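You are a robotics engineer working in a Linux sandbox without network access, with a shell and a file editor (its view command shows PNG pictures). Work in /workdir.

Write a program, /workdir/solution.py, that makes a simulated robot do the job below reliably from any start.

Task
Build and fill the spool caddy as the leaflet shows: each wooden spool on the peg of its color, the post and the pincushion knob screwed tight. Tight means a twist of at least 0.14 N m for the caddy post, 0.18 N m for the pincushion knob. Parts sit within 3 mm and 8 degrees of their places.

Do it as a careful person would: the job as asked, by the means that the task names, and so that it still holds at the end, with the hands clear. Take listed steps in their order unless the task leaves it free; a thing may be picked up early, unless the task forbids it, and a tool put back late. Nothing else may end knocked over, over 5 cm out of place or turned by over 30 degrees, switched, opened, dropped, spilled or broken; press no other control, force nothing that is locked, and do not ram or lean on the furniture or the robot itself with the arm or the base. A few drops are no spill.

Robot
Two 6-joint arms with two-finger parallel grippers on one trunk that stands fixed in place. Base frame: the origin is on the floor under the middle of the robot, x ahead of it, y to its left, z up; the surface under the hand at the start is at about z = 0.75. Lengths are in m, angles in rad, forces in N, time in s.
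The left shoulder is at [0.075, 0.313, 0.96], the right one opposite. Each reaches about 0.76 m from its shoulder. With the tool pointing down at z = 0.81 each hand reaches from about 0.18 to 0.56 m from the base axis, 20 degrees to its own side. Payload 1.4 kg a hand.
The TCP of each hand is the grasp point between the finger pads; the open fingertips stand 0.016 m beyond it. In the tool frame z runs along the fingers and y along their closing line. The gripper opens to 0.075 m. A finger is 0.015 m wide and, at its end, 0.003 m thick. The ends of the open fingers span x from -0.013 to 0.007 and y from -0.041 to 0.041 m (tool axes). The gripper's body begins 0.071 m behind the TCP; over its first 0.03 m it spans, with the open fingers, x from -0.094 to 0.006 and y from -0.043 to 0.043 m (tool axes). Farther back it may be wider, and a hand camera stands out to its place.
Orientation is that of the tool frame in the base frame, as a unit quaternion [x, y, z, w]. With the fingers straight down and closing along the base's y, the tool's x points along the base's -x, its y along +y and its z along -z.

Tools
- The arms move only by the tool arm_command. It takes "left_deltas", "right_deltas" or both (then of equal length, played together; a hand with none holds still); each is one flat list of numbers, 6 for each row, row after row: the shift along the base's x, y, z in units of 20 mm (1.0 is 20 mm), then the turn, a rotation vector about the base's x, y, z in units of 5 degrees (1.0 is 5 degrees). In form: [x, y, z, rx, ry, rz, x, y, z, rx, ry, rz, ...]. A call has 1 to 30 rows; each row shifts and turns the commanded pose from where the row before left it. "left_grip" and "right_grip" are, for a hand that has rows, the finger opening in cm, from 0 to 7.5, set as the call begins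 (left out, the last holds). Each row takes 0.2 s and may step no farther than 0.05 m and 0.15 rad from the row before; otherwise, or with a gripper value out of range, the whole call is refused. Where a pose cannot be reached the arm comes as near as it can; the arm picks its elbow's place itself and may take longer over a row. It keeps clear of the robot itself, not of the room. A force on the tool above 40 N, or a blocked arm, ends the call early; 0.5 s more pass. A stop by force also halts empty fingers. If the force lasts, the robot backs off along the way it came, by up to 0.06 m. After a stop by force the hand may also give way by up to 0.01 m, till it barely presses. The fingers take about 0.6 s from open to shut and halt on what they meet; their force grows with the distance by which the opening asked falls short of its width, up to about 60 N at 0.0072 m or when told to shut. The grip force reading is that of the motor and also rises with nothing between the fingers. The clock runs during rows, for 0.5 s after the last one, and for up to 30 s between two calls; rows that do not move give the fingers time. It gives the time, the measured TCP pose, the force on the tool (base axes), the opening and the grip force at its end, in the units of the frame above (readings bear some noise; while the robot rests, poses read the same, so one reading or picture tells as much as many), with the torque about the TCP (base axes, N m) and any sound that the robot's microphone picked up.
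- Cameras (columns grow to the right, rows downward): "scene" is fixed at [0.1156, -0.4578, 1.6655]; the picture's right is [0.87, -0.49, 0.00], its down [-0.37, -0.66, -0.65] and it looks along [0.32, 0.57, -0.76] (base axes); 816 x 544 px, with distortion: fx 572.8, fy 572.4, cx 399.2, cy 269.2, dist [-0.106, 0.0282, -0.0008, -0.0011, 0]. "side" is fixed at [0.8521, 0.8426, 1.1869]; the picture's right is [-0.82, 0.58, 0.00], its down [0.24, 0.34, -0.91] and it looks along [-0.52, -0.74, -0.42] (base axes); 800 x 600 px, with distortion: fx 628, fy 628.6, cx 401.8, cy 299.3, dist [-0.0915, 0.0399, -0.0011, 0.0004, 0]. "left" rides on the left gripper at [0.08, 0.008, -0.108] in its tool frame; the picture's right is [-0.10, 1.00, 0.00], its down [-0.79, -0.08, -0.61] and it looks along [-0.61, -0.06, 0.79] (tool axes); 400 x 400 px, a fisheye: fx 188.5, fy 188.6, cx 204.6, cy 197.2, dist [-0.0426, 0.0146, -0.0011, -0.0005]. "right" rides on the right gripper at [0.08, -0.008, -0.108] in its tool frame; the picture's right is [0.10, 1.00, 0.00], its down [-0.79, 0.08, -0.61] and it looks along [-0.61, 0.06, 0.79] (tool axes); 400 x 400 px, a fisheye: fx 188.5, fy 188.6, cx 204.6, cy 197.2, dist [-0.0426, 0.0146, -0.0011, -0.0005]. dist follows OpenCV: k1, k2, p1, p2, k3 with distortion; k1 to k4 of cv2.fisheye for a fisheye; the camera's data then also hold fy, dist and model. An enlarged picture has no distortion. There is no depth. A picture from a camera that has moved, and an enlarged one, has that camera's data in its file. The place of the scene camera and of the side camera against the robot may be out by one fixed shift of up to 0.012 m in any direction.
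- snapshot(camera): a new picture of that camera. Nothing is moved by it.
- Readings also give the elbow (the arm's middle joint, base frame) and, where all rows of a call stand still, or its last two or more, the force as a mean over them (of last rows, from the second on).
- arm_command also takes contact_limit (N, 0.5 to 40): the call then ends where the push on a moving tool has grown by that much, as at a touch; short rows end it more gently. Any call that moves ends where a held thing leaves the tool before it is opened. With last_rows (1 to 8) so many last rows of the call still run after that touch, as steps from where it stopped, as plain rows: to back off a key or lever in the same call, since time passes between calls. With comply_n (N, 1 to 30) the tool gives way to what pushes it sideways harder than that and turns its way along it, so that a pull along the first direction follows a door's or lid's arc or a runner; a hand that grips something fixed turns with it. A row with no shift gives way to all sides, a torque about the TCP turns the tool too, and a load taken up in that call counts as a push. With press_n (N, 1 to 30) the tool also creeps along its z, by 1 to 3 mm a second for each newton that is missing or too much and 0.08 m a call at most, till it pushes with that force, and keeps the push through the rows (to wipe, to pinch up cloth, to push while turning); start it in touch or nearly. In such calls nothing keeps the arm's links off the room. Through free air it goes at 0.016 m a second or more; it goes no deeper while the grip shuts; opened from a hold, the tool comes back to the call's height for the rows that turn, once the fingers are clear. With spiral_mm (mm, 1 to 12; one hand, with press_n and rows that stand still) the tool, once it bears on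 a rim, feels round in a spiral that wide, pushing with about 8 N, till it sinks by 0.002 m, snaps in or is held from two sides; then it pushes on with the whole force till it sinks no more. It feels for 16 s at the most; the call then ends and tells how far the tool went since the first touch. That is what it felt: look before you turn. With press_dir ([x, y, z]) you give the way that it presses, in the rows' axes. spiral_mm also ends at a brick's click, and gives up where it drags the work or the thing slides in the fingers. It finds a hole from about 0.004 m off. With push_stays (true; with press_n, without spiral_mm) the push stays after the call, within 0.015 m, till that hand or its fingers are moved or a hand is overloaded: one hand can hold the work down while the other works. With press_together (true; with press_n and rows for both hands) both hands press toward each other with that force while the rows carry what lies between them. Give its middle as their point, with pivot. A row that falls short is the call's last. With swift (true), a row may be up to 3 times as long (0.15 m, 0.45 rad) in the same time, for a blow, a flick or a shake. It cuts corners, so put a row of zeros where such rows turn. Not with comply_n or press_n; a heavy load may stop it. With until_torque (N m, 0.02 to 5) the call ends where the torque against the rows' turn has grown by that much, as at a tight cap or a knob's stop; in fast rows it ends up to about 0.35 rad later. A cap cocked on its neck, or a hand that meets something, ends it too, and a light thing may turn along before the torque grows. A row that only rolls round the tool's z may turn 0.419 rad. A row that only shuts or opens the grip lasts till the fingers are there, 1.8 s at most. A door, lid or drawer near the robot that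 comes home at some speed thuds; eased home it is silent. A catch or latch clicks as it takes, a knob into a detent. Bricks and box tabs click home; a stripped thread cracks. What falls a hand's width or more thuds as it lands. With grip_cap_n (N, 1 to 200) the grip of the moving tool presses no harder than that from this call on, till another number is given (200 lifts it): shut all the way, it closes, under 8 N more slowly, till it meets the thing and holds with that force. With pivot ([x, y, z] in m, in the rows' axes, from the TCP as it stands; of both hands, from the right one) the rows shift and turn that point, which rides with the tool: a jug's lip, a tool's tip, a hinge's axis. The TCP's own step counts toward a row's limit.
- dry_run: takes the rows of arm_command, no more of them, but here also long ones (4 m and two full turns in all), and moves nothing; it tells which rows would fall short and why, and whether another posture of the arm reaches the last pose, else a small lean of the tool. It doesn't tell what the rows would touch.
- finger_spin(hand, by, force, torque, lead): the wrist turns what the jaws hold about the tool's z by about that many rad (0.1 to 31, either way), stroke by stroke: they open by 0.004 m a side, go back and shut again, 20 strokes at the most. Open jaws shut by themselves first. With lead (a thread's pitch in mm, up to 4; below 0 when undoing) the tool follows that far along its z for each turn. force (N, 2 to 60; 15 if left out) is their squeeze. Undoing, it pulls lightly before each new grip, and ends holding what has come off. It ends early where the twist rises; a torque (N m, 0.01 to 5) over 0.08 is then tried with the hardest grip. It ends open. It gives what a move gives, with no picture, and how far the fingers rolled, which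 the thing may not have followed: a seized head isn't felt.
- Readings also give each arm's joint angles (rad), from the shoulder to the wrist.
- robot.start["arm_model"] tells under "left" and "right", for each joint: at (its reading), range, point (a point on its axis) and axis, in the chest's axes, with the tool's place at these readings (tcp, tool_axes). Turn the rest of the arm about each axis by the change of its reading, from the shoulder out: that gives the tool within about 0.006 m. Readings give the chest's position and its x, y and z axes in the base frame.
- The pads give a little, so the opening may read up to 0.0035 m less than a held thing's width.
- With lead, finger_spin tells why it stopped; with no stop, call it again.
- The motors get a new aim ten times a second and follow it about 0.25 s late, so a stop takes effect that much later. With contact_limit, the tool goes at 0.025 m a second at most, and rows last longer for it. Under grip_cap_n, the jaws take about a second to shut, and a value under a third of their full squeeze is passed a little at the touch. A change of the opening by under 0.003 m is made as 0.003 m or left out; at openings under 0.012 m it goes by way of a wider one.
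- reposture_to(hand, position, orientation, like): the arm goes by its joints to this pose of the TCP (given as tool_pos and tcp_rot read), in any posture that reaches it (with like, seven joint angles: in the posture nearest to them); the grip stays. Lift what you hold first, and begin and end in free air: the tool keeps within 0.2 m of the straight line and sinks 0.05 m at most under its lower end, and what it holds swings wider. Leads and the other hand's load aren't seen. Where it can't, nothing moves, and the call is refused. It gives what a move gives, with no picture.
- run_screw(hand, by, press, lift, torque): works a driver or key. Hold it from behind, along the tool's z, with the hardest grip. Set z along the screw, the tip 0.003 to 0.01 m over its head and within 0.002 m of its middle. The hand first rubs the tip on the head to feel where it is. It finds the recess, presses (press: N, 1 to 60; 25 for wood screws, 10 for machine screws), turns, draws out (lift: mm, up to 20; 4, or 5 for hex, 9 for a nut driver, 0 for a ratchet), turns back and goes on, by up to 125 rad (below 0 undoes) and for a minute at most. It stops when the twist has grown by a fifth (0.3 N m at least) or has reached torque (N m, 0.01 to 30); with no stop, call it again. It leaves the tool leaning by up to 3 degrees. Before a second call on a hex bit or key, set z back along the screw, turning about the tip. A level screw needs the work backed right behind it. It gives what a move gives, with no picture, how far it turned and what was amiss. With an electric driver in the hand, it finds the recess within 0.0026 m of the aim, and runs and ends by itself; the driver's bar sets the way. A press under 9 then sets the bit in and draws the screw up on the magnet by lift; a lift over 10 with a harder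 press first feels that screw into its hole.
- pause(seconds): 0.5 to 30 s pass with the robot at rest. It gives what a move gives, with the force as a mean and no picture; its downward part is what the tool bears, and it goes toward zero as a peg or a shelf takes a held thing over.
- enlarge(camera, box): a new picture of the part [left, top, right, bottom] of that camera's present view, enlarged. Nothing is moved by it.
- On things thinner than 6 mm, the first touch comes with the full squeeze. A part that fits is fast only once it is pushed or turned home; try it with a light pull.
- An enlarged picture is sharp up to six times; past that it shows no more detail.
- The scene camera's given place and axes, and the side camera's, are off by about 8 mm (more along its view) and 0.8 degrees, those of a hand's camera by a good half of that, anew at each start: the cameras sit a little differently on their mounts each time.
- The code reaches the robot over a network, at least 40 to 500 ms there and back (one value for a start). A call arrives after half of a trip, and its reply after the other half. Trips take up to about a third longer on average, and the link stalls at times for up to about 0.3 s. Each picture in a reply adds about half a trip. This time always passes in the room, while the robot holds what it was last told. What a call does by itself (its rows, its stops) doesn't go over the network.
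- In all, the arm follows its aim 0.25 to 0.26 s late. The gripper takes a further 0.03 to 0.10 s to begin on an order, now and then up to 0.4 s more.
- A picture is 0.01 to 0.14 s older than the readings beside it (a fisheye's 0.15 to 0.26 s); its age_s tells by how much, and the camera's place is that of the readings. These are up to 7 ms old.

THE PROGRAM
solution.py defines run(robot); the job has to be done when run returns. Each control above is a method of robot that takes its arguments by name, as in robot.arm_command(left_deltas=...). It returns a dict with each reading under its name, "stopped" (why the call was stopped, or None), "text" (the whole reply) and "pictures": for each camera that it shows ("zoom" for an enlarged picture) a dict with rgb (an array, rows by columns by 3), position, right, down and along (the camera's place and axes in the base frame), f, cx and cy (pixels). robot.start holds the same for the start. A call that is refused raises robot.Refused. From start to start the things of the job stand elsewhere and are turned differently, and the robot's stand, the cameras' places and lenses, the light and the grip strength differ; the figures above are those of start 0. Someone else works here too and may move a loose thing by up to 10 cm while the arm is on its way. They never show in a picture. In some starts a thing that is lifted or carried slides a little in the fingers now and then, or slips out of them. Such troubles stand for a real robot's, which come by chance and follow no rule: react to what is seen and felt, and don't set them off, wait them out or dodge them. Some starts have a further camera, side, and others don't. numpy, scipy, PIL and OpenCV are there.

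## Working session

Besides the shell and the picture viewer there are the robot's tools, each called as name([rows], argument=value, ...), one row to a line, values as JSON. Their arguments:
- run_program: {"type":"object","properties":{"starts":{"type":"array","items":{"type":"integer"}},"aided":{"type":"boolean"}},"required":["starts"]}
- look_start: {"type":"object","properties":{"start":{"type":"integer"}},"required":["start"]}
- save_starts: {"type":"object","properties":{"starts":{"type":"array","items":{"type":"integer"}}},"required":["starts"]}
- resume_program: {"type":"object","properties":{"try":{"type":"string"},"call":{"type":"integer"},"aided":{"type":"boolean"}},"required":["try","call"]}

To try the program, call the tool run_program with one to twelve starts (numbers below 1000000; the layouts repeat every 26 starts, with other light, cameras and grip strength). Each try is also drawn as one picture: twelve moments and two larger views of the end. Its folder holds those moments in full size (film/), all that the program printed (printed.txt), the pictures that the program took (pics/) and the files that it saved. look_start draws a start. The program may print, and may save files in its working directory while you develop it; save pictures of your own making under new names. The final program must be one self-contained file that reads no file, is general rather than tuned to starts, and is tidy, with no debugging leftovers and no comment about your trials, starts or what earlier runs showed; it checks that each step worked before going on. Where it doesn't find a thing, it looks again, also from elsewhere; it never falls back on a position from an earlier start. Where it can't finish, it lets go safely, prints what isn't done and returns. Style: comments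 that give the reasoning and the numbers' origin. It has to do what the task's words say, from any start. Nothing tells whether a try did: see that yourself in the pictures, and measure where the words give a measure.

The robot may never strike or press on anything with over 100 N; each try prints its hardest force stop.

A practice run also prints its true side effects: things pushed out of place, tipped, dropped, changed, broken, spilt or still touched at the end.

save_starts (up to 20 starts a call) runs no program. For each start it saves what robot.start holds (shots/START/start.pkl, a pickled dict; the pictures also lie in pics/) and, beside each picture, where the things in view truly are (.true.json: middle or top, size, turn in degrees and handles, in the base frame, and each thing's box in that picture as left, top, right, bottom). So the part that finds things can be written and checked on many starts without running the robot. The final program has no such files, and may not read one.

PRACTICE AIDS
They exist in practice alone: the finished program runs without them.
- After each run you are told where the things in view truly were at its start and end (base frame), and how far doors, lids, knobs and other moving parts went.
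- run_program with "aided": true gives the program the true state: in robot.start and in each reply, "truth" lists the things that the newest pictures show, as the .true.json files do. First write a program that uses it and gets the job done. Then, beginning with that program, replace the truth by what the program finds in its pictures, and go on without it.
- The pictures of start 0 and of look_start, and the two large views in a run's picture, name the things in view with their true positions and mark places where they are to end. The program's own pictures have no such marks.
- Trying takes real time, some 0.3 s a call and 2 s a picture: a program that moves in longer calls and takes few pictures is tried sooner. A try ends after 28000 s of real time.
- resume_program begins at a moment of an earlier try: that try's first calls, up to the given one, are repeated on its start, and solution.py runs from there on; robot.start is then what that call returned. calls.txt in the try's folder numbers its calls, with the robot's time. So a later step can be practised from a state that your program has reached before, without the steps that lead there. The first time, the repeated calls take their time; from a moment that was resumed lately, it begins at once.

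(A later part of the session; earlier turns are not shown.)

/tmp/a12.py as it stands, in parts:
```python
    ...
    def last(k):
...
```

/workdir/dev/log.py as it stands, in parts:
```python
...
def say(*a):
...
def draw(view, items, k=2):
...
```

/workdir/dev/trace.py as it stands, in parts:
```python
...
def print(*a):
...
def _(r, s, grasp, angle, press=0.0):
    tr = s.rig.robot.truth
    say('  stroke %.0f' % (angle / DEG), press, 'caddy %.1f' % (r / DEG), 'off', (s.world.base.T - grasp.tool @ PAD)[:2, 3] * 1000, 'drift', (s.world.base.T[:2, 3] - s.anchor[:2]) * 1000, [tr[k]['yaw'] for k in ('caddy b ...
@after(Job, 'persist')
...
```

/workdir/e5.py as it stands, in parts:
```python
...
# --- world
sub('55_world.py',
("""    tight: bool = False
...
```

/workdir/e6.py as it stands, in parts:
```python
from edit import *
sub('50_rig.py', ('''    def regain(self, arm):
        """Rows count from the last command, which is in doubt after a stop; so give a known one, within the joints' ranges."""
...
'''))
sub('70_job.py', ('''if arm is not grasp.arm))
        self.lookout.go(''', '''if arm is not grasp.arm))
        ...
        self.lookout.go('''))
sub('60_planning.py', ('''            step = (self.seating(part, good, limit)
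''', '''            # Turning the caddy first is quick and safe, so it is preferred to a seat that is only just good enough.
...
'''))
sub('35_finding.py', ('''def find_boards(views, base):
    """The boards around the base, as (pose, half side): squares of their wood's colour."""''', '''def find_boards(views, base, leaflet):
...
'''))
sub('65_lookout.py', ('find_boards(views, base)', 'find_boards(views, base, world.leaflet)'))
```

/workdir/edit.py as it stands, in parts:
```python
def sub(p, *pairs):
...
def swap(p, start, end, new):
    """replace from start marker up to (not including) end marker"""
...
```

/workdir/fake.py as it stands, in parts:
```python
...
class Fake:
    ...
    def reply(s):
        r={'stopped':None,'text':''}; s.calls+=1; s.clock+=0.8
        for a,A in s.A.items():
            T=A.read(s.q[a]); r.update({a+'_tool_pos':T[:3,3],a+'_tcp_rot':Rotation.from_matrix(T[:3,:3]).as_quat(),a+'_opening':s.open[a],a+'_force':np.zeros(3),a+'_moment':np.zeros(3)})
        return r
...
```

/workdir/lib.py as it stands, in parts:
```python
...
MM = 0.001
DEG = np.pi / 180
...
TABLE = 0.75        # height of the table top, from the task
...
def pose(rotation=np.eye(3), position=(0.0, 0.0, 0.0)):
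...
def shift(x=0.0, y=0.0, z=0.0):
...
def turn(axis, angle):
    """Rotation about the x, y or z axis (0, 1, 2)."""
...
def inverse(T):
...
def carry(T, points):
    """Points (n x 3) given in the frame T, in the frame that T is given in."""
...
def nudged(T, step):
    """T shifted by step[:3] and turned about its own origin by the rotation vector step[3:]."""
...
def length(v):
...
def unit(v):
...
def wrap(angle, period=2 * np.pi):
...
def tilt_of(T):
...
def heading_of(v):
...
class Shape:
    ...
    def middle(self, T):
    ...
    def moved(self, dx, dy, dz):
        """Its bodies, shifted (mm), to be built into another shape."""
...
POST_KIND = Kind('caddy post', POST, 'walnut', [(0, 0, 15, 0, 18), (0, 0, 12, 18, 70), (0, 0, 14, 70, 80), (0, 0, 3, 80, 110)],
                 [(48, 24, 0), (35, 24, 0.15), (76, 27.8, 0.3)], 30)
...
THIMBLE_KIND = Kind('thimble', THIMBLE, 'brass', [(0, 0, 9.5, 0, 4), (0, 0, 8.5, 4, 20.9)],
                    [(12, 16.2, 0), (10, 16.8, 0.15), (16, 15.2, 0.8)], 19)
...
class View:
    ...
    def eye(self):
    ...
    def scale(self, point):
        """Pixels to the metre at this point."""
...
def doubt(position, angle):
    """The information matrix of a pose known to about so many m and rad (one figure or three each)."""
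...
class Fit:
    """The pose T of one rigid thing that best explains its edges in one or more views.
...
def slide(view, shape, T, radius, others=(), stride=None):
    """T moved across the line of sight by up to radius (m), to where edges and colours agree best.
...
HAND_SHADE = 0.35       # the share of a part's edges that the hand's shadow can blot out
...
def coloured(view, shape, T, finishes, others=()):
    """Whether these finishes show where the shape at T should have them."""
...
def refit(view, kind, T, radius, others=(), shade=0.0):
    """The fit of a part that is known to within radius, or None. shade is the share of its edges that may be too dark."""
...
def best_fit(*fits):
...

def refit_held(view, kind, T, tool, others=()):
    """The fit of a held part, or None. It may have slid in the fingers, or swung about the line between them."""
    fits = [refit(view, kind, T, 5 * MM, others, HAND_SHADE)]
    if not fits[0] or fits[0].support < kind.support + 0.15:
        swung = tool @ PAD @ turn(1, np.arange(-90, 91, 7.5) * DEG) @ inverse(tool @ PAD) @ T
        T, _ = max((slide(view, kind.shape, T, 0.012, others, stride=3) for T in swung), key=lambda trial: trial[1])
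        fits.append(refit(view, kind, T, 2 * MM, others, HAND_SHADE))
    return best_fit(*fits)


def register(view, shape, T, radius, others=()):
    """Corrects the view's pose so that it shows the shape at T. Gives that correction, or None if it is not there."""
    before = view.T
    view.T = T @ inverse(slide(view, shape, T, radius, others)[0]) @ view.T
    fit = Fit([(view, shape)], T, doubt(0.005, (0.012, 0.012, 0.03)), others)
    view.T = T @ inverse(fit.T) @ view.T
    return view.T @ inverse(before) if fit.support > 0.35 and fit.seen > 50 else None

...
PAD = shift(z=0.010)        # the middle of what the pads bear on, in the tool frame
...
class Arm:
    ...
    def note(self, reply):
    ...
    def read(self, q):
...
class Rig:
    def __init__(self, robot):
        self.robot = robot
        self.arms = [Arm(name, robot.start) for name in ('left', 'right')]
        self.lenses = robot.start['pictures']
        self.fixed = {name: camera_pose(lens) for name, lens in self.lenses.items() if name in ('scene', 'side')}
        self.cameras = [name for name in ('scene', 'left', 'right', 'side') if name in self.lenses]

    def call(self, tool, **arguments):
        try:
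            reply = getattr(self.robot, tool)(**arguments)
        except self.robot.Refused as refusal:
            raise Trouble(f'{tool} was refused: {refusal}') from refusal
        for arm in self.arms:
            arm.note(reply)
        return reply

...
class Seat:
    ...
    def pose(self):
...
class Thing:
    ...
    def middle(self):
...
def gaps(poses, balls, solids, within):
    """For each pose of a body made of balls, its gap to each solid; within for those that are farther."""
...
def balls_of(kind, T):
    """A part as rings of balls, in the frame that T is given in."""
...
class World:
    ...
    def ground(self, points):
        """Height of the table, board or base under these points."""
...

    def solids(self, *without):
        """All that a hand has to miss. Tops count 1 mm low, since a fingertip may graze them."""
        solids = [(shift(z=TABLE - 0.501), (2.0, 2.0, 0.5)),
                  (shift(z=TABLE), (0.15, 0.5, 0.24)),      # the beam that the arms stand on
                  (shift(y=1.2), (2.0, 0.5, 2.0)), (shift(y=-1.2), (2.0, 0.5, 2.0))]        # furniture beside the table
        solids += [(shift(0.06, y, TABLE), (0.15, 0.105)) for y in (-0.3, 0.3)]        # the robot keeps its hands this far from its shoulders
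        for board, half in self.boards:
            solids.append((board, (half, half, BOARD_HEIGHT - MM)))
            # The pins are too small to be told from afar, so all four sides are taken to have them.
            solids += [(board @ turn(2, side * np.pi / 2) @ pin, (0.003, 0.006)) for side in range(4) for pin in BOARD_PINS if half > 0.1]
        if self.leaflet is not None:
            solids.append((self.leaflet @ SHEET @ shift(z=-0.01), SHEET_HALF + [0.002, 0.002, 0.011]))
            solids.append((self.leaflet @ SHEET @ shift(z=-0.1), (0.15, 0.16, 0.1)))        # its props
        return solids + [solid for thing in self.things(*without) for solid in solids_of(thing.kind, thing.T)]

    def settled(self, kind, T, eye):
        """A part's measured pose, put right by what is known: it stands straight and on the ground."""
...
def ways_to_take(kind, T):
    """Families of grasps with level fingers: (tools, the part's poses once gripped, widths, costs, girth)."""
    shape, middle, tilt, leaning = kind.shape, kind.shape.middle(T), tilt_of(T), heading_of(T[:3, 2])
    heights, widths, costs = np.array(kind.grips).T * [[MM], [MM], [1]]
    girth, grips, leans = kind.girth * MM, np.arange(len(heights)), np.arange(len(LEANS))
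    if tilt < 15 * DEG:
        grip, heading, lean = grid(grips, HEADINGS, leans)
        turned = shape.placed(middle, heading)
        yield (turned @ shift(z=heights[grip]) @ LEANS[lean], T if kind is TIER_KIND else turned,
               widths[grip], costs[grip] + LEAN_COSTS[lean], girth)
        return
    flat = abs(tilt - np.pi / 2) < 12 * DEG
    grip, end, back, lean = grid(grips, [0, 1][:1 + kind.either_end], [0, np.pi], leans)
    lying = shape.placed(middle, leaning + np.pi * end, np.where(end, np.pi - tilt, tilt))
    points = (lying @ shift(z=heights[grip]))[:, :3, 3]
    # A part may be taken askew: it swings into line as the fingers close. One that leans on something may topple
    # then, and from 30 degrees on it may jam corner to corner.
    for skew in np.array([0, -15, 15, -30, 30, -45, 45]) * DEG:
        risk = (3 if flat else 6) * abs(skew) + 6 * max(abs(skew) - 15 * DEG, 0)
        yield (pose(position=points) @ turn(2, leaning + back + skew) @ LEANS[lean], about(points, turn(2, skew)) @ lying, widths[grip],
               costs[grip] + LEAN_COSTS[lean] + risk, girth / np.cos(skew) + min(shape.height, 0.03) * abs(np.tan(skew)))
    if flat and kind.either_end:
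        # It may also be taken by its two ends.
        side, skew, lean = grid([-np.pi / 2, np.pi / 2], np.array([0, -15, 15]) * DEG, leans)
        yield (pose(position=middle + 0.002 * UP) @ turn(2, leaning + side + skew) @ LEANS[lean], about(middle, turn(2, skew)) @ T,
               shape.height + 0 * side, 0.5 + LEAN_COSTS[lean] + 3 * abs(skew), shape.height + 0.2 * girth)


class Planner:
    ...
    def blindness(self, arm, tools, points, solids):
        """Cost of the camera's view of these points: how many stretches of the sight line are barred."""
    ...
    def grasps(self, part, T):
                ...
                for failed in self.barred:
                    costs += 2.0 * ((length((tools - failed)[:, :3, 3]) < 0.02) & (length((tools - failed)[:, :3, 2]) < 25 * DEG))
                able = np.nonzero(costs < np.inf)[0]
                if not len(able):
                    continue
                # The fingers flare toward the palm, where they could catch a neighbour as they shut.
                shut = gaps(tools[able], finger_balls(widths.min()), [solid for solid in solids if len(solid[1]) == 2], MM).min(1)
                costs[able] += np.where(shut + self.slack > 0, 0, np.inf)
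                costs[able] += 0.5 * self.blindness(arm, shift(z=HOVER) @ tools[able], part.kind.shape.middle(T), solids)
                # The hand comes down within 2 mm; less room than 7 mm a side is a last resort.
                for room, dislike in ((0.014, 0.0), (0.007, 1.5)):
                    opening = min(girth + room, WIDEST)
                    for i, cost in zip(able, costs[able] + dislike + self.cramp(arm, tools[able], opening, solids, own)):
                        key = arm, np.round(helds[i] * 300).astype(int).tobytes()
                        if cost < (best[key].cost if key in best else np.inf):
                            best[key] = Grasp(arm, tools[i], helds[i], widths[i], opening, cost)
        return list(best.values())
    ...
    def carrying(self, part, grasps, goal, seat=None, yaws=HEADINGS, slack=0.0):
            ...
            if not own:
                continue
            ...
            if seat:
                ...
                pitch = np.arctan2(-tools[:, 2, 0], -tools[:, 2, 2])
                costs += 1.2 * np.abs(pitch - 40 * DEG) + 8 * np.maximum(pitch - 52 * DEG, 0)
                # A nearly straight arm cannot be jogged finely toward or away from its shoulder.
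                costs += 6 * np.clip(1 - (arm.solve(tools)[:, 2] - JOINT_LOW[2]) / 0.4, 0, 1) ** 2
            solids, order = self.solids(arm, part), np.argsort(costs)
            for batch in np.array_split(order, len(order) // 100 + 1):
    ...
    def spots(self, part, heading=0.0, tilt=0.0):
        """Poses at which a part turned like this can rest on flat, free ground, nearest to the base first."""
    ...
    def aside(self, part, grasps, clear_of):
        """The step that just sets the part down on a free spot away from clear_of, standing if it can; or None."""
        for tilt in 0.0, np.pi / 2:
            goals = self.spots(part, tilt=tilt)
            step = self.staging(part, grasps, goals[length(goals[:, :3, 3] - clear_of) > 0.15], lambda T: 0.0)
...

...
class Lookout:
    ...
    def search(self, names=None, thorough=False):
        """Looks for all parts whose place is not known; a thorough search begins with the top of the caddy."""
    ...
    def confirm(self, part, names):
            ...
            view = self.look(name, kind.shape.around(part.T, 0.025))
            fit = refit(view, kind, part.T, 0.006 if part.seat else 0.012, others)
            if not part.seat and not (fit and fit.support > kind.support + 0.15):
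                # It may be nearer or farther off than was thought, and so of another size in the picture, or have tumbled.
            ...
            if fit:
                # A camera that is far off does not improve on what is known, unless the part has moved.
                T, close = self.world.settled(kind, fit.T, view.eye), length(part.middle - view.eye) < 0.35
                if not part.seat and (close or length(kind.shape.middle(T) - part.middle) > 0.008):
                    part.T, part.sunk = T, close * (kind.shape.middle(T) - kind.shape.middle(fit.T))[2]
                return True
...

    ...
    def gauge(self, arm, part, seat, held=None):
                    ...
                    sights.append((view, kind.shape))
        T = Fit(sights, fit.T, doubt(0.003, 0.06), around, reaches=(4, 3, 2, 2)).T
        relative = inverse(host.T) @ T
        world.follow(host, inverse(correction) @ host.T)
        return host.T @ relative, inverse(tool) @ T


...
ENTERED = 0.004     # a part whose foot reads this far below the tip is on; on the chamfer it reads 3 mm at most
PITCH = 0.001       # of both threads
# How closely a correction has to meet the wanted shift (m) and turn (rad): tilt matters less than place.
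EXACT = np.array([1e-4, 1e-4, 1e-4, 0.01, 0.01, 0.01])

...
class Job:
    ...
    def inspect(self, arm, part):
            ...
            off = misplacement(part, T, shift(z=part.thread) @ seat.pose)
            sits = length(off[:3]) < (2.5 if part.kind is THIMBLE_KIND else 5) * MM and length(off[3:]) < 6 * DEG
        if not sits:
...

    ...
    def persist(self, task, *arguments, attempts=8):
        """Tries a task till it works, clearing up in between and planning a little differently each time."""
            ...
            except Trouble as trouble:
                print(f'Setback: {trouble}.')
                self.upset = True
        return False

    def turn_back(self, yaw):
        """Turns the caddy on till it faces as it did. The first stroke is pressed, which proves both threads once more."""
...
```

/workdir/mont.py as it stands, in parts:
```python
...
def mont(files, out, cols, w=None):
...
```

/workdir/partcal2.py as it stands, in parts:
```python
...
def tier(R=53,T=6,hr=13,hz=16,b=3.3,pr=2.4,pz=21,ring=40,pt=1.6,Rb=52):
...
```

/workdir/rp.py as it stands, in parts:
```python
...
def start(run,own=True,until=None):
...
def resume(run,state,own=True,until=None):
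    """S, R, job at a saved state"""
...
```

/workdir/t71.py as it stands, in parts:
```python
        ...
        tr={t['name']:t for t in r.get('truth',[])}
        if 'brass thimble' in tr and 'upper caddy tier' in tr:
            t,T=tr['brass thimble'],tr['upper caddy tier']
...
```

View /workdir/v/pics.png

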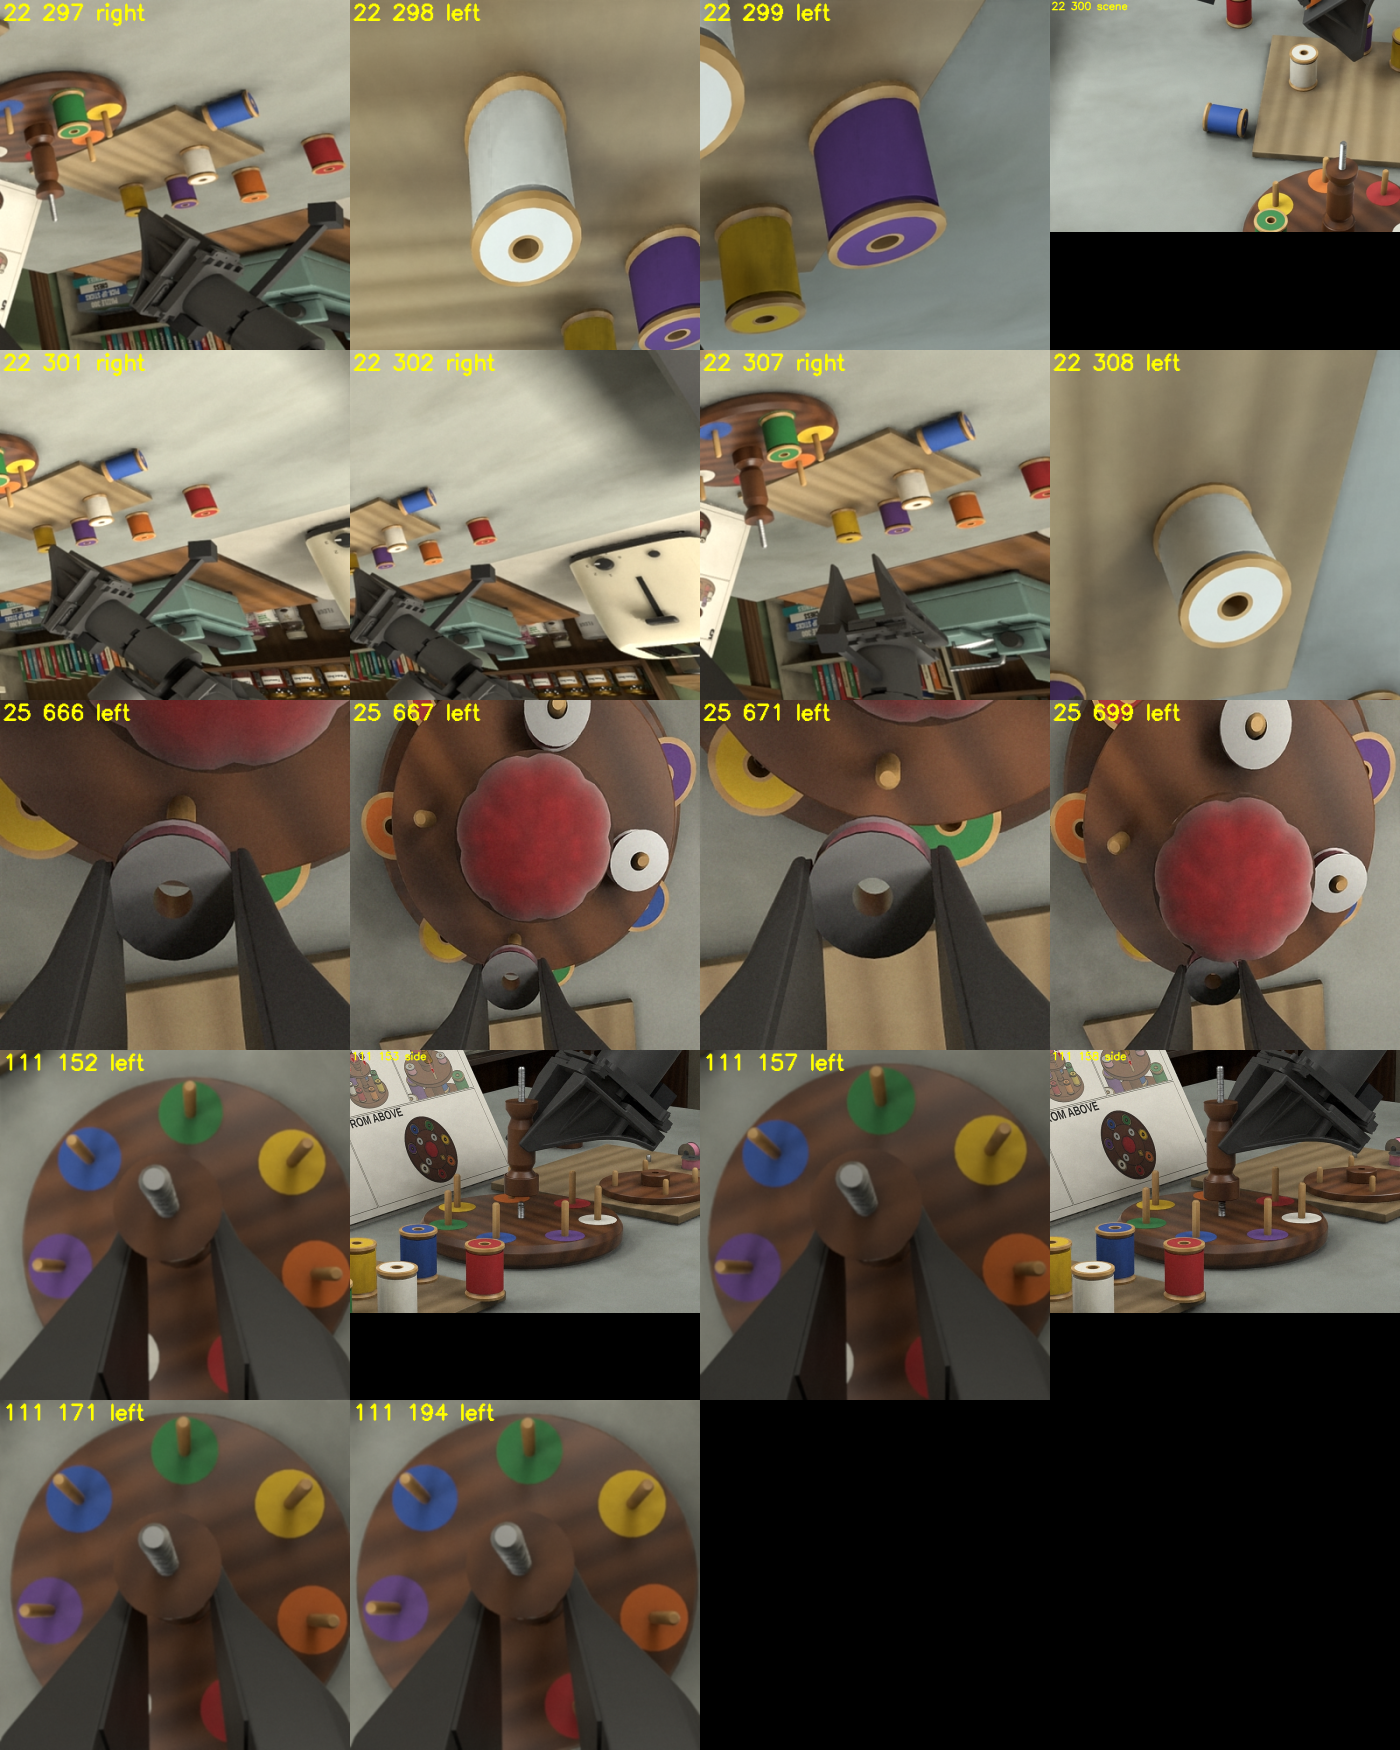

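```bash
cd /workdir; cat > t79.py <<'EOF'
import glob,re,collections,sys
rows=[]
for f in sorted(glob.glob('runs/03[0-9]_*/say.txt')):
    L=open(f).read().split('\n'); i=0
    for i,l in enumerate(L):
        m=re.search(r'plan (\w+) \[.*?\] t(\d+) (\w+) cost ([\d.]+) seat pitch (-?\d+)',l)
        if not m: continue
        seg=[]
        for k in L[i+1:]:
            if ' plan ' in k or 'STATE' in k: break
            seg.append(k)
            if 'Setback' in k: break
        s='\n'.join(seg)
        if 'REPLAN' in s or 'gauge' not in s: continue
        t,p=int(m[2]),int(m[5]); sp=p if t<15 else (p+t if p<=0 else p-t) 
        kind=m[1] if m[1] in('post','tier','knob','bobbin','thimble') else 'spool'
        sb=re.search(r'Setback: (.*)',s)
        rows.append((kind,t>15,sp,s.count('BLOCKED'),s.count('gauge'),sb[1] if sb else '',f[5:-8],float(m[4])))
d=collections.defaultdict(list)
for r in rows: d[r[0],'<10' if r[2]<10 else '10-29' if r[2]<30 else '30+'].append(r)
for k in sorted(d):
    v=d[k]; print(k,len(v),'lying',sum(r[1] for r in v),'blocked',sum(r[3] for r in v),'gauges %.1f'%(sum(r[4] for r in v)/len(v)),[(r[6],r[5][:30]) for r in v if r[5]])
print([(r[0],r[2],r[3],r[6],r[7]) for r in rows if r[2]<10])
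EOF
python3 t79.py
```

```text
('bobbin', '30+') 111 lying 9 blocked 17 gauges 2.9 [('030_start10', 'the bobbin cannot be lined up '), ('030_start58', 'the bobbin cannot be lined up '), ('030_start58', 'the bobbin cannot be lined up '), ('030_start58', 'the bobbin cannot be lined up ')]
('bobbin', '<10') 2 lying 0 blocked 0 gauges 1.5 [('034_start25', 'the bobbin is not to be seen i'), ('034_start25', 'the bobbin is not to be seen i')]
('knob', '30+') 35 lying 0 blocked 4 gauges 1.5 []
('post', '30+') 22 lying 19 blocked 0 gauges 2.1 []
('post', '<10') 16 lying 16 blocked 10 gauges 2.7 [('030_start58', 'the caddy post does not go ont'), ('034_start111', 'the caddy post does not go ont')]
('spool', '10-29') 18 lying 0 blocked 0 gauges 2.0 []
('spool', '30+') 224 lying 19 blocked 1 gauges 2.0 []
('spool', '<10') 10 lying 10 blocked 0 gauges 2.0 []
('thimble', '30+') 35 lying 0 blocked 0 gauges 3.7 [('030_start53', 'the upper tier is not where it'), ('033_start41', 'the thimble does not sit right'), ('034_start20', 'the thimble does not sit right')]
('thimble', '<10') 3 lying 0 blocked 0 gauges 6.7 [('033_start64', 'the thimble does not sit right')]
('tier', '30+') 36 lying 0 blocked 0 gauges 2.0 []
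[('post', -40, 0, '030_start0', 2.6), ('post', -49, 0, '030_start15', 2.7), ('spool', -45, 0, '030_start15', 2.77), ('spool', -42, 0, '030_start38', 3.66), ('thimble', -10, 0, '030_start38', 3.32), ('post', -41, 0, '030_start54', 2.64), ('post', -43, 5, '030_start58', 2.37), ('post', -41, 0, '030_start59', 2.68), ('spool', -34, 0, '030_start59', 2.86), ('post', -48, 0, '030_start65', 3.02), ('spool', -45, 0, '030_start65', 3.31), ('post', -41, 0, '033_start28', 2.66), ('spool', -42, 0, '033_start31', 2.39), ('spool', -55, 0, '033_start40', 3.45), ('post', -49, 0, '033_start41', 2.71), ('spool', -50, 0, '033_start41', 2.56), ('thimble', -10, 0, '033_start64', 3.56), ('thimble', -5, 0, '033_start64', 3.71), ('post', -41, 0, '033_start84', 2.28), ('post', -42, 0, '033_start85', 2.68), ('post', -48, 0, '033_start91', 3.07), ('spool', -38, 0, '033_start91', 3.6), ('post', -42, 5, '034_start111', 2.69), ('spool', -40, 0, '034_start16', 2.38), ('post', -52, 0, '034_start17', 2.91), ('post', -40, 0, '034_start19', 3.22), ('post', -42, 0, '034_start20', 2.43), ('spool', -42, 0, '034_start22', 2.4), ('post', -51, 0, '034_start25', 3.01), ('bobbin', -15, 0, '034_start25', 2.01), ('bobbin', -5, 0, '034_start25', 2.1)]
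```

```bash
cd /workdir; cat > t80.py <<'EOF'
from rp import *
S,R,job=resume('034_start20','12')
np.set_printoptions(precision=3,suppress=True,linewidth=200)
L=S.Lookout; L.dbg=False
oc=L.confirm; ims=[]
def conf(s,part,names):
    s.dbg='thimble' in part.kind.name
    r=oc(s,part,names); s.dbg=False
    print('confirm',part.kind.name,r,R.n); return r
L.confirm=conf
orf=S.refit; seen=set()
def rf(view,kind,T,radius,others=(),shade=0.0):
    r=orf(view,kind,T,radius,others,shade)
    if (job.lookout.dbg or R.n in (837,840)) and R.n not in seen:
        seen.add(R.n)
        T2,_=S.slide(view,kind.shape,T,radius,others); fit=S.Fit([(view,kind.shape)],T2,S.doubt(0.006,0.1),others)
        print('    refit',R.n,bool(r),'sup %.2f seen %.0f weakest %.2f'%(fit.support,fit.seen,fit.weakest),'coloured',S.coloured(view,kind.shape,fit.T,[kind.colour],others),kind.shape.middle(fit.T),'tilt %.1f'%(S.tilt_of(fit.T)/S.DEG),'scale',view.scale(T[:3,3]))
        ims.append(S.draw(view,[(kind.shape,fit.T)],1))
    return r
S.refit=rf
S.say=lambda *a:None
R.until=1100
try:
    job.persist(job.install,job.world.parts[13])
except Ended as e: print(e)
mont(ims[1:9],'v/pics.png',4,400)
EOF
OMP_NUM_THREADS=1 python3 t80.py
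```

```text
    refit 815 True sup 0.82 seen 72 weakest 0.73 coloured True [ 0.518 -0.32   0.761] tilt 0.2 scale 5161.578590386136
confirm thimble True 815
    refit 837 True sup 0.46 seen 39 weakest 0.44 coloured True [0.527 0.055 0.867] tilt 2.2 scale 4314.305792742359
    refit 840 True sup 0.36 seen 59 weakest 0.34 coloured True [0.525 0.055 0.867] tilt 5.9 scale 4478.847925032591
Setback: the thimble does not sit right.
    refit 845 True sup 0.74 seen 54 weakest 0.71 coloured True [0.527 0.054 0.868] tilt 0.3 scale 3326.8693236072027
confirm thimble True 845
    refit 848 False sup 0.37 seen 70 weakest 0.32 coloured True [0.526 0.054 0.868] tilt 4.4 scale 5119.932613621726
confirm thimble False 848
    refit 909 False sup 0.34 seen 69 weakest 0.28 coloured True [0.526 0.054 0.868] tilt 3.9 scale 5138.871901347376
confirm thimble False 909
    refit 969 False sup 0.39 seen 68 weakest 0.35 coloured True [0.526 0.054 0.868] tilt 2.9 scale 5134.324495330508
confirm thimble False 969
    refit 1032 True sup 0.64 seen 70 weakest 0.53 coloured True [0.527 0.054 0.868] tilt 0.2 scale 5181.3813291884935
confirm thimble True 1032
    refit 1035 False sup 0.35 seen 72 weakest 0.33 coloured True [0.526 0.055 0.868] tilt 3.3 scale 5167.315667350865
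confirm thimble False 1035
    refit 1096 False sup 0.46 seen 66 weakest 0.33 coloured True [0.526 0.053 0.869] tilt 0.6 scale 5104.588658314944
confirm thimble False 1096
end of log at 1100
```

View /workdir/v/pics.png

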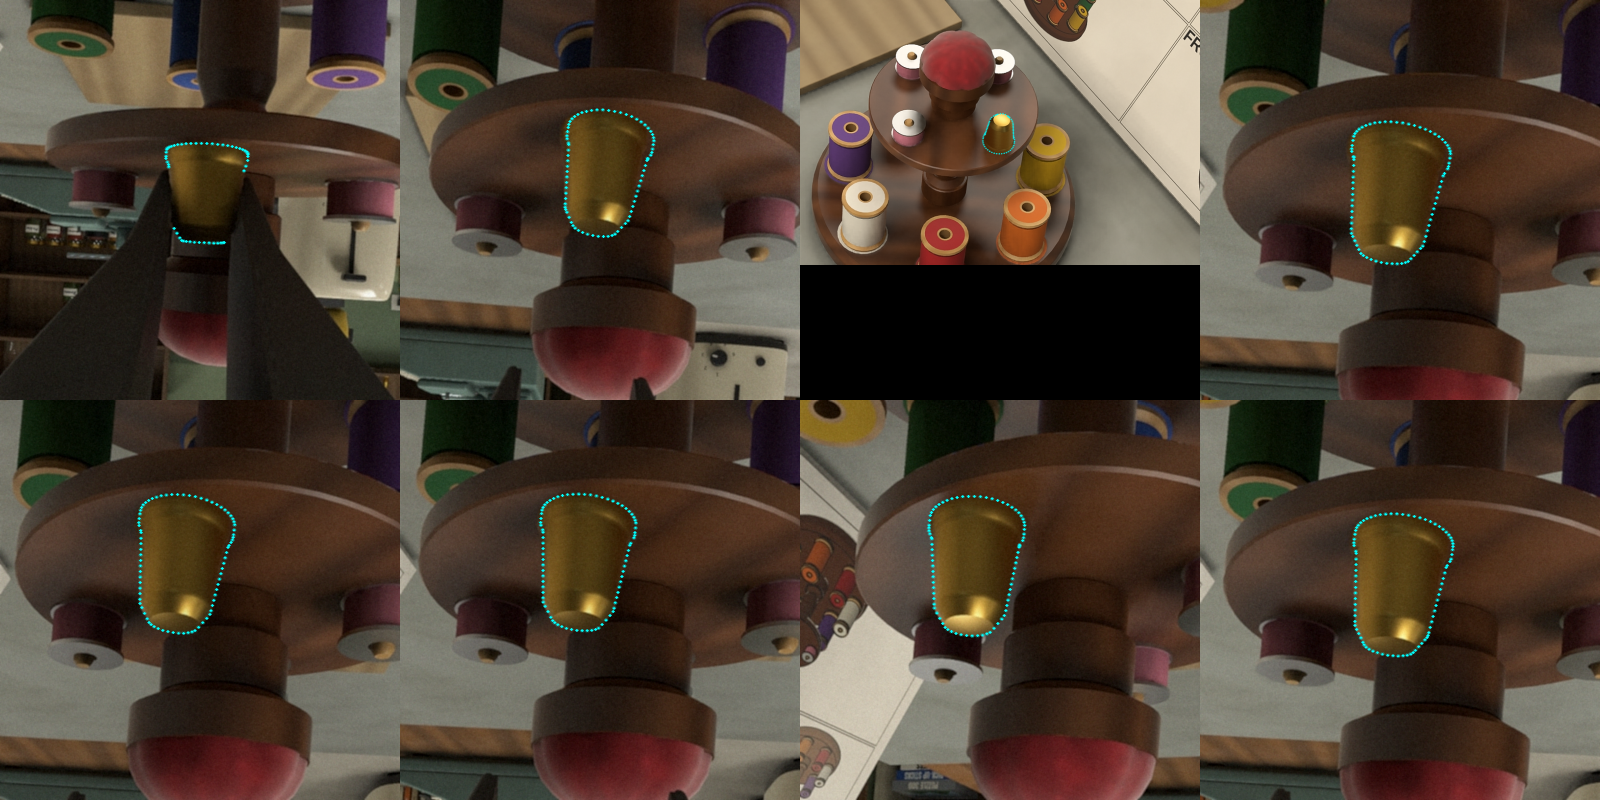

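```bash
cd /workdir; ls runs | grep -E "^03[0-4]" | tr '\n' ' '; cat > t81.py <<'EOF'
# thimble inspection estimators against truth
from rp import *
import pickle,sys,re
out=[]
for run in sys.argv[1:]:
    try: S,R,job=resume(run,'12')
    except Exception as e: print(run,'no state',e); continue
    S.say=lambda *a:None; S.print=lambda *a:None
    OF=S.Fit; last={}
    class F(OF):
        def __init__(s,sights,guess,prior,others=(),reaches=(10,6,4,2.5,2)):
            OF.__init__(s,sights,guess,prior,others,reaches)
            if reaches==(4,3,2,2): last.update(sights=sights,others=others,fit=s,host=job.world.tier.T.copy(),seat=job.world.parts[13].seats[0].pose)
    S.Fit=F
    oi=S.Job.inspect
    def insp(s,arm,part):
        last.clear()
        try: oi(s,arm,part)
        finally:
            if last:
                seat,f=last['seat'],last['fit']; eye=last['sights'][0][0].eye; sh=part.kind.shape
                h=S.heading_of(seat[:3,3]-eye); Rz=S.turn(2,-h)[:3,:3]
                a=(f.T-seat)[:3,3]; m=sh.middle(f.T)-sh.middle(seat)
                g=S.shift(*sh.middle(f.T)[:2],seat[2,3])
                c=OF(last['sights'],g,S.doubt((0.003,0.003,0.0002),0.005),last['others'],reaches=(6,4,3,2,2))
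                offs=set();y0=None
                for name,k,r in R.log[R.n-3:]:
                    tr={t['name']:t for t in r.get('truth',[])}
                    if 'brass thimble' in tr and 'upper caddy tier' in tr:
                        t,T=tr['brass thimble'],tr['upper caddy tier']
                        if t['centre'][2]-T['centre'][2]>0.0075: break
                        if y0 is None: y0=T['yaw']
                        d=(np.array(t['centre'])-T['centre'])[:2]*1000; an=S.wrap(S.heading_of(d)-np.radians(T['yaw'])-np.pi/4,np.pi/2)
                        ang=S.heading_of(d)-an-np.radians(T['yaw']-y0)
                        offs.add((tuple(t['centre']),tuple(T['centre']),*(S.turn(2,ang-h)[:2,:2]@[S.length(d)-38.8,an*39])))
                true=np.array([o[2:] for o in offs]).mean(0) if offs else np.full(2,np.nan)
                f1=lambda v:' '.join('%5.1f'%x for x in v)
                print('%-12s cams %d true(%d) %s | foot %s | mid %s | con %s sup %.2f %.2f tilt %.1f'%(run,len(last['sights']),len(offs),f1(true),f1(Rz@a*1e3),f1(Rz@m*1e3),f1((Rz@(c.T-seat)[:3,3]*1e3)),f.support,c.support,S.tilt_of(f.T)/S.DEG),flush=True)
    S.Job.inspect=insp
    try: job.persist(job.install,job.world.parts[13],attempts=1)
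    except Ended as e: print(run,e)
    except BaseException as e: print(run,'EXC',repr(e))
EOF
R=$(ls runs | grep -E "^033"); (OMP_NUM_THREADS=1 python3 t81.py $R > l1.txt 2>&1 &); OMP_NUM_THREADS=1 python3 t81.py $(ls runs | grep -E "^030") > l2.txt 2>&1; sleep 20; cat l1.txt l2.txt
```

```text
030_start0 030_start10 030_start15 030_start38 030_start53 030_start54 030_start56 030_start58 030_start59 030_start61 030_start63 030_start65 031_start10 032_start10 033_start10 033_start28 033_start29 033_start31 033_start34 033_start35 033_start40 033_start41 033_start64 033_start84 033_start85 033_start91 034_start111 034_start116 034_start16 034_start17 034_start18 034_start19 034_start20 034_start21 034_start22 034_start23 034_start24 034_start25 033_start10  cams 3 true(11)  -0.4  -0.6 | foot  -0.4   0.6  -0.0 | mid  -0.5   0.6  -0.0 | con  -0.4   0.6  -0.0 sup 0.57 0.59 tilt 0.5
033_start28  cams 2 true(3)   0.1  -0.5 | foot  -1.7  -0.5   1.1 | mid  -1.6  -0.6   1.1 | con   0.3  -0.7  -0.0 sup 0.34 0.56 tilt 0.9
033_start29  cams 1 true(4)   1.5  -1.0 | foot  -0.2   0.5   0.6 | mid   0.2  -0.5   0.6 | con   1.3  -0.9   0.0 sup 0.38 0.45 tilt 5.9
033_start31  cams 1 true(4)   0.4  -1.5 | foot  -0.6  -1.1   0.2 | mid  -0.6  -1.1   0.2 | con  -0.0  -1.2   0.1 sup 0.55 0.56 tilt 0.3
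033_start34  cams 3 true(3)  -1.3  -0.4 | foot  -0.7   0.3   0.1 | mid  -0.8   0.3   0.1 | con  -0.8   0.3   0.1 sup 0.59 0.60 tilt 0.6
033_start35  cams 2 true(3)   0.8  -0.1 | foot  -1.3   0.6   1.0 | mid  -1.1   0.5   1.0 | con   0.9   0.4   0.0 sup 0.50 0.47 tilt 1.1
033_start40  cams 3 true(3)   0.2   0.1 | foot  -0.0   0.6   0.3 | mid   0.2   0.4   0.2 | con   0.3   0.4   0.2 sup 0.61 0.58 tilt 1.5
033_start41  cams 3 true(2)   2.6  -0.6 | foot   2.6  -0.3  -0.0 | mid   2.5  -0.3  -0.0 | con   2.4  -0.3  -0.0 sup 0.55 0.56 tilt 0.7
033_start64  cams 4 true(2)  -1.0   3.9 | foot  -1.6   3.9   2.0 | mid  -2.1   3.9   2.0 | con  -1.4   3.9   0.0 sup 0.40 0.53 tilt 2.7
033_start84  cams 3 true(8)  -0.8   0.1 | foot  -0.6   0.3  -0.3 | mid  -0.6   0.3  -0.3 | con  -0.6   0.3  -0.3 sup 0.78 0.77 tilt 0.3
033_start85  cams 2 true(7)   0.3  -0.5 | foot   0.3  -0.4  -0.1 | mid   0.3  -0.5  -0.1 | con   0.3  -0.5  -0.0 sup 0.67 0.66 tilt 0.1
033_start91  cams 4 true(6)   0.5   0.1 | foot   0.6   0.2  -0.0 | mid   0.6   0.1  -0.0 | con   0.6   0.1  -0.0 sup 0.58 0.58 tilt 0.2
030_start0   cams 3 true(11)   0.1  -0.0 | foot   0.3  -0.0  -0.1 | mid   0.1  -0.1  -0.1 | con   0.2  -0.1  -0.0 sup 0.75 0.69 tilt 1.0
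030_start10 no state 'NoneType' object has no attribute 'group'
030_start15  cams 3 true(3)   0.0  -0.1 | foot   0.1  -0.3  -0.1 | mid   0.3  -0.2  -0.1 | con   0.3  -0.2  -0.1 sup 0.49 0.48 tilt 1.4
030_start38  cams 4 true(2)   1.4   0.7 | foot   0.6   0.3  -0.1 | mid   0.6   0.2  -0.1 | con   0.6   0.2  -0.0 sup 0.57 0.54 tilt 0.9
030_start54  cams 1 true(3)   1.2   0.9 | foot  -0.1   0.0   0.7 | mid  -0.1   0.0   0.7 | con   0.9  -0.0   0.1 sup 0.52 0.44 tilt 0.4
030_start56  cams 2 true(3)   1.0  -0.4 | foot   0.0  -0.7   0.5 | mid  -0.0  -0.6   0.5 | con   0.3  -0.6   0.3 sup 0.74 0.66 tilt 0.6
030_start58  cams 2 true(10)   1.6   0.1 | foot   2.1   0.6  -0.3 | mid   2.1   0.4  -0.3 | con   1.8   0.5  -0.1 sup 0.46 0.43 tilt 0.6
030_start59  cams 2 true(9)  -0.4   1.1 | foot  -0.3   0.7  -0.0 | mid  -0.3   0.7  -0.0 | con  -0.3   0.7  -0.0 sup 0.72 0.75 tilt 0.1
030_start61  cams 2 true(3)   1.5  -1.4 | foot  -1.7  -0.6   1.2 | mid  -1.4  -0.7   1.2 | con   1.8  -0.5   0.2 sup 0.47 0.44 tilt 2.1
030_start63  cams 4 true(3)   0.8  -1.3 | foot   0.2   0.6  -0.1 | mid   0.6  -0.0  -0.1 | con   0.7  -0.3  -0.2 sup 0.42 0.47 tilt 4.0
030_start65  cams 3 true(2)   1.0   1.7 | foot   0.9   1.5  -0.1 | mid   0.9   1.6  -0.1 | con   0.9   1.6  -0.0 sup 0.64 0.63 tilt 1.0
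```

```bash
cd /workdir; cat > e7.py <<'EOF'
from edit import *
sub('65_lookout.py', ('''        T = Fit(sights, fit.T, doubt(0.003, 0.06), around, reaches=(4, 3, 2, 2)).T
''', '''        T = Fit(sights, fit.T, doubt(0.003, 0.06), around, reaches=(4, 3, 2, 2)).T
        if held is None and kind is THIMBLE_KIND and length((T - seat.pose)[:3, 3]) < 7 * MM:
            # Brass mirrors the walnut, so its edges tell its distance badly. But this near it has to stand flat on the tier.
            T = Fit(sights, shift(*kind.shape.middle(T)[:2], seat.pose[2, 3]), doubt((0.003, 0.003, 0.0002), 0.005), around).T
'''),
('''            fit = refit(view, kind, part.T, 0.006 if part.seat else 0.012, others)
''', '''            # Up on the tier's dark walnut, edges are as faint as in the hand's shadow.
            fit = refit(view, kind, part.T, 0.006 if part.seat else 0.012, others, HAND_SHADE * (part.middle[2] > TABLE + 0.1))
'''),
('''            if fit:
                # A camera that is far off does not improve on what is known, unless the part has moved.
                T, close = self.world.settled(kind, fit.T, view.eye), length(part.middle - view.eye) < 0.35
                if not part.seat''', '''            T, close = fit and self.world.settled(kind, fit.T, view.eye), length(part.middle - view.eye) < 0.35
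            # A part that seems to have left the ground was moved away along the line of sight.
            if fit and (part.seat or self.world.aloft(kind, part.T) or not self.world.aloft(kind, T)):
                # A camera that is far off does not improve on what is known, unless the part has moved.
                if not part.seat'''))
sub('55_world.py', ('''    def solids(self, *without):
        """All that a hand has to miss.''', '''    def aloft(self, kind, T):
        """Whether a part at T is clear of the ground."""
        rims = carry(T, kind.shape.rims)
        return (rims[:, 2] - self.ground(rims)).min() > 3 * MM

    def solids(self, *without):
        """All that a hand has to miss.'''))
swap('35_finding.py', 'def refit_held(', 'def register(', '''def refit_held(view, kind, T, tool, others=()):
    """The fit of a held part, or None. It may have slid in the fingers, swung about the line between them, or stayed askew."""
    fits, pad = [refit(view, kind, T, 5 * MM, others, HAND_SHADE)], tool @ PAD
    for axis, most in (pad[:3, 1], 90), (unit(np.cross(pad[:3, 1], T[:3, 2])), 30):
        if not any(fit and fit.support > kind.support + 0.15 for fit in fits):
            swung = nudged(pad, np.arange(-most, most + 1, 7.5)[:, None] * DEG * np.r_[0, 0, 0, axis]) @ inverse(pad) @ T
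            guess, _ = max((slide(view, kind.shape, guess, 0.012, others, stride=3) for guess in swung), key=lambda trial: trial[1])
            fits.append(refit(view, kind, guess, 2 * MM, others, HAND_SHADE))
    return best_fit(*fits)


''')
sub('60_planning.py', ('''    # then, and from 30 degrees on it may jam corner to corner.
    for skew in np.array([0, -15, 15, -30, 30, -45, 45]) * DEG:
        risk = (3 if flat else 6) * abs(skew) + 6 * max(abs(skew) - 15 * DEG, 0)
''', '''    # then, and from 30 degrees on it may jam corner to corner; the post's short shoulder does so even before that.
    for skew in np.array([0, -15, 15, -30, 30, -45, 45]) * DEG:
        risk = ((3 if flat else 6) + 4 * (heights[grip] > 0.07)) * abs(skew) + 6 * max(abs(skew) - 15 * DEG, 0)
'''),
('''                costs[able] += 0.5 * self.blindness(''', '''                if part.kind is POST_KIND:
                    # Swinging into line, the long post shoves aside what is in its way: a point for each centimetre.
                    costs[able] -= 100 * gaps(np.broadcast_to(gripped, tools.shape)[able], balls_of(part.kind, np.eye(4)), solids, 0.0).min(1)
                costs[able] += 0.5 * self.blindness('''),
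('''                costs += 1.2 * np.abs(pitch - 40 * DEG) + 8 * np.maximum(pitch - 52 * DEG, 0)
''', '''                costs += 1.2 * np.abs(pitch - 40 * DEG) + 8 * np.maximum(pitch - 52 * DEG, 0)
                # From a steep hand the knob hides what is put on the tier.
                costs += 5 * np.maximum(15 * DEG - pitch, 0) * (seat.host is self.world.tier)
'''),
('''        for tilt in 0.0, np.pi / 2:
            goals = self.spots(part, tilt=tilt)''', '''        # One that has swung in the fingers may have to be laid down one end first.
        for tilt in np.array([0, 90, 102, 78, 114, 66]) * DEG:
            goals = self.spots(part, tilt=tilt)'''))
sub('70_job.py', ('''(2.5 if part.kind is THIMBLE_KIND else 5)''', '''(2.3 if part.kind is THIMBLE_KIND else 5)'''),
('''                print(f'Setback: {trouble}.')
                self.upset = True
''', '''                print(f'Setback: {trouble}.')
                self.upset = True
                if self.rig.clock > PATIENCE:
                    break
'''),
('''PITCH = 0.001       # of both threads
''', '''PITCH = 0.001       # of both threads
PATIENCE = 4000     # after so many seconds, well over twice what the job takes, nothing is tried over and over
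'''))
sub('50_rig.py', ('''        self.robot = robot
''', '''        self.robot, self.clock = robot, robot.start['clock']
'''), ('''        for arm in self.arms:
            arm.note(reply)
''', '''        self.clock = reply['clock']
        for arm in self.arms:
            arm.note(reply)
'''))
EOF
PYTHONPATH=. python3 e7.py; cp lib.py lib_old.py; python3 build.py; cat t13.py; sed -i "s/r={'stopped':None,'text':''}/r={'stopped':None,'text':'','clock':s.clock}/" fake.py; ls shots
```

```text
2454 lines
# planner on the true layouts
from lab2 import *
from lay import things
import pickle,sys
def make(n,rng=None):
    start=pickle.load(open(f'shots/{n}/start.pkl','rb')); arms=[Arm(a,start) for a in ('left','right')]
    for a in arms: a.goal=a.home
    w=World(); rng=rng or np.random.default_rng(n)
    for t in things(n):
        c=np.array(t['centre']); k=kind_of(t['name'])
        if t['name']=='caddy base': w.base.T=shift(c[0],c[1],TABLE)@turn(2,np.radians(t['yaw']))
        elif 'board' in t['name']: w.boards.append((shift(c[0],c[1],TABLE)@turn(2,np.radians(t['yaw'])),t['size'][0]/2))
        elif k:
            p=[p for p in w.parts if p.kind is k and p.T is None]
            if p: p[0].T=k.shape.placed(c,rng.uniform(0,6.28) if t['tilt']>5 else np.radians(t['yaw']),np.radians(t['tilt']))
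    for p in w.parts:
        if p.T is not None: p.T=w.settled(p.kind,p.T,p.T[:3,3]+UP)
    a=45*DEG if n==12 else 0
    w.leaflet=shift(*w.base.T[:3,3])@turn(2,a)@shift(0.13)
    return w,arms
if __name__=='__main__':
  for n in map(int,sys.argv[1:]):
    w,arms=make(n); P=Planner(w,arms); out=[]; t0=time.time(); worst=0
    for p in w.parts:
        if p.T is None: out.append('?'); p.seat=w.free_seats(p)[0]; p.T=p.seat.pose; continue
        txt=p.kind.name.split()[-1 if p.kind.colour=='walnut' else 0][:3]+(str(round(tilt_of(p.T)/DEG)) if tilt_of(p.T)>0.2 else '')+':'
        for k in range(6):
            t1=time.time(); s=P.next_step(p,4+k); worst=max(worst,time.time()-t1)
            if not s: txt+='FAIL(%d)'%len(P.grasps(p,p.T)); break
            if s.spin: w.follow(w.base,w.base.T@turn(2,-s.spin)); txt+='T%d '%round(s.spin/DEG); continue
            arm=s.grasp.arm
            try:
                arm.goal=P.route(arm,shift(z=HOVER)@s.grasp.tool)[-1]
                arm.goal=P.route(arm,shift(z=(s.seat.peg if s.seat else 0)+0.012)@s.goal@inverse(s.grasp.held),(p,s.grasp.held))[-1]
            except Trouble: txt+='NOWAY'
            p.T=s.goal; arm.goal=arm.solve(shift(z=HOVER)@s.goal@inverse(s.grasp.held))
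            txt+=arm.name[0].upper()+('%.0f'%s.cost if s.seat else 'u' if tilt_of(p.T)<0.2 else 'f')
            if s.seat: break
        p.seat=s.seat if s and s.seat else w.free_seats(p)[0]; p.T=p.seat.pose
        if p.press: g,stroke=P.turning(p); p.tight=True; txt+='/%s%d,%d'%(g.arm.name[0],round(stroke/DEG),g.width*1000)
        out.append(txt)
    print(n,' '.join(out),'| %.0fs %.0fs'%(time.time()-t0,worst),flush=True)
0
1
10
11
12
13
14
15
2
3
4
5
6
7
8
9
```

save_starts(starts=[16,17,18,19,20,21,22,23,24,25])

```text
shots/16: start.pkl, pics/000_scene.true.json, pics/000_right.true.json, pics/000_left.true.json, pics/000_side.true.json
shots/17: start.pkl, pics/000_scene.true.json, pics/000_right.true.json, pics/000_left.true.json, pics/000_side.true.json
shots/18: start.pkl, pics/000_scene.true.json, pics/000_right.true.json, pics/000_left.true.json, pics/000_side.true.json
shots/19: start.pkl, pics/000_scene.true.json, pics/000_right.true.json, pics/000_left.true.json, pics/000_side.true.json
shots/20: start.pkl, pics/000_scene.true.json, pics/000_right.true.json, pics/000_left.true.json, pics/000_side.true.json
shots/21: start.pkl, pics/000_scene.true.json, pics/000_right.true.json, pics/000_left.true.json, pics/000_side.true.json
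shots/22: start.pkl, pics/000_scene.true.json, pics/000_right.true.json, pics/000_left.true.json, pics/000_side.true.json
shots/23: start.pkl, pics/000_scene.true.json, pics/000_right.true.json, pics/000_left.true.json, pics/000_side.true.json
shots/24: start.pkl, pics/000_scene.true.json, pics/000_right.true.json, pics/000_left.true.json, pics/000_side.true.json
shots/25: start.pkl, pics/000_scene.true.json, pics/000_right.true.json, pics/000_left.true.json, pics/000_side.true.json
```

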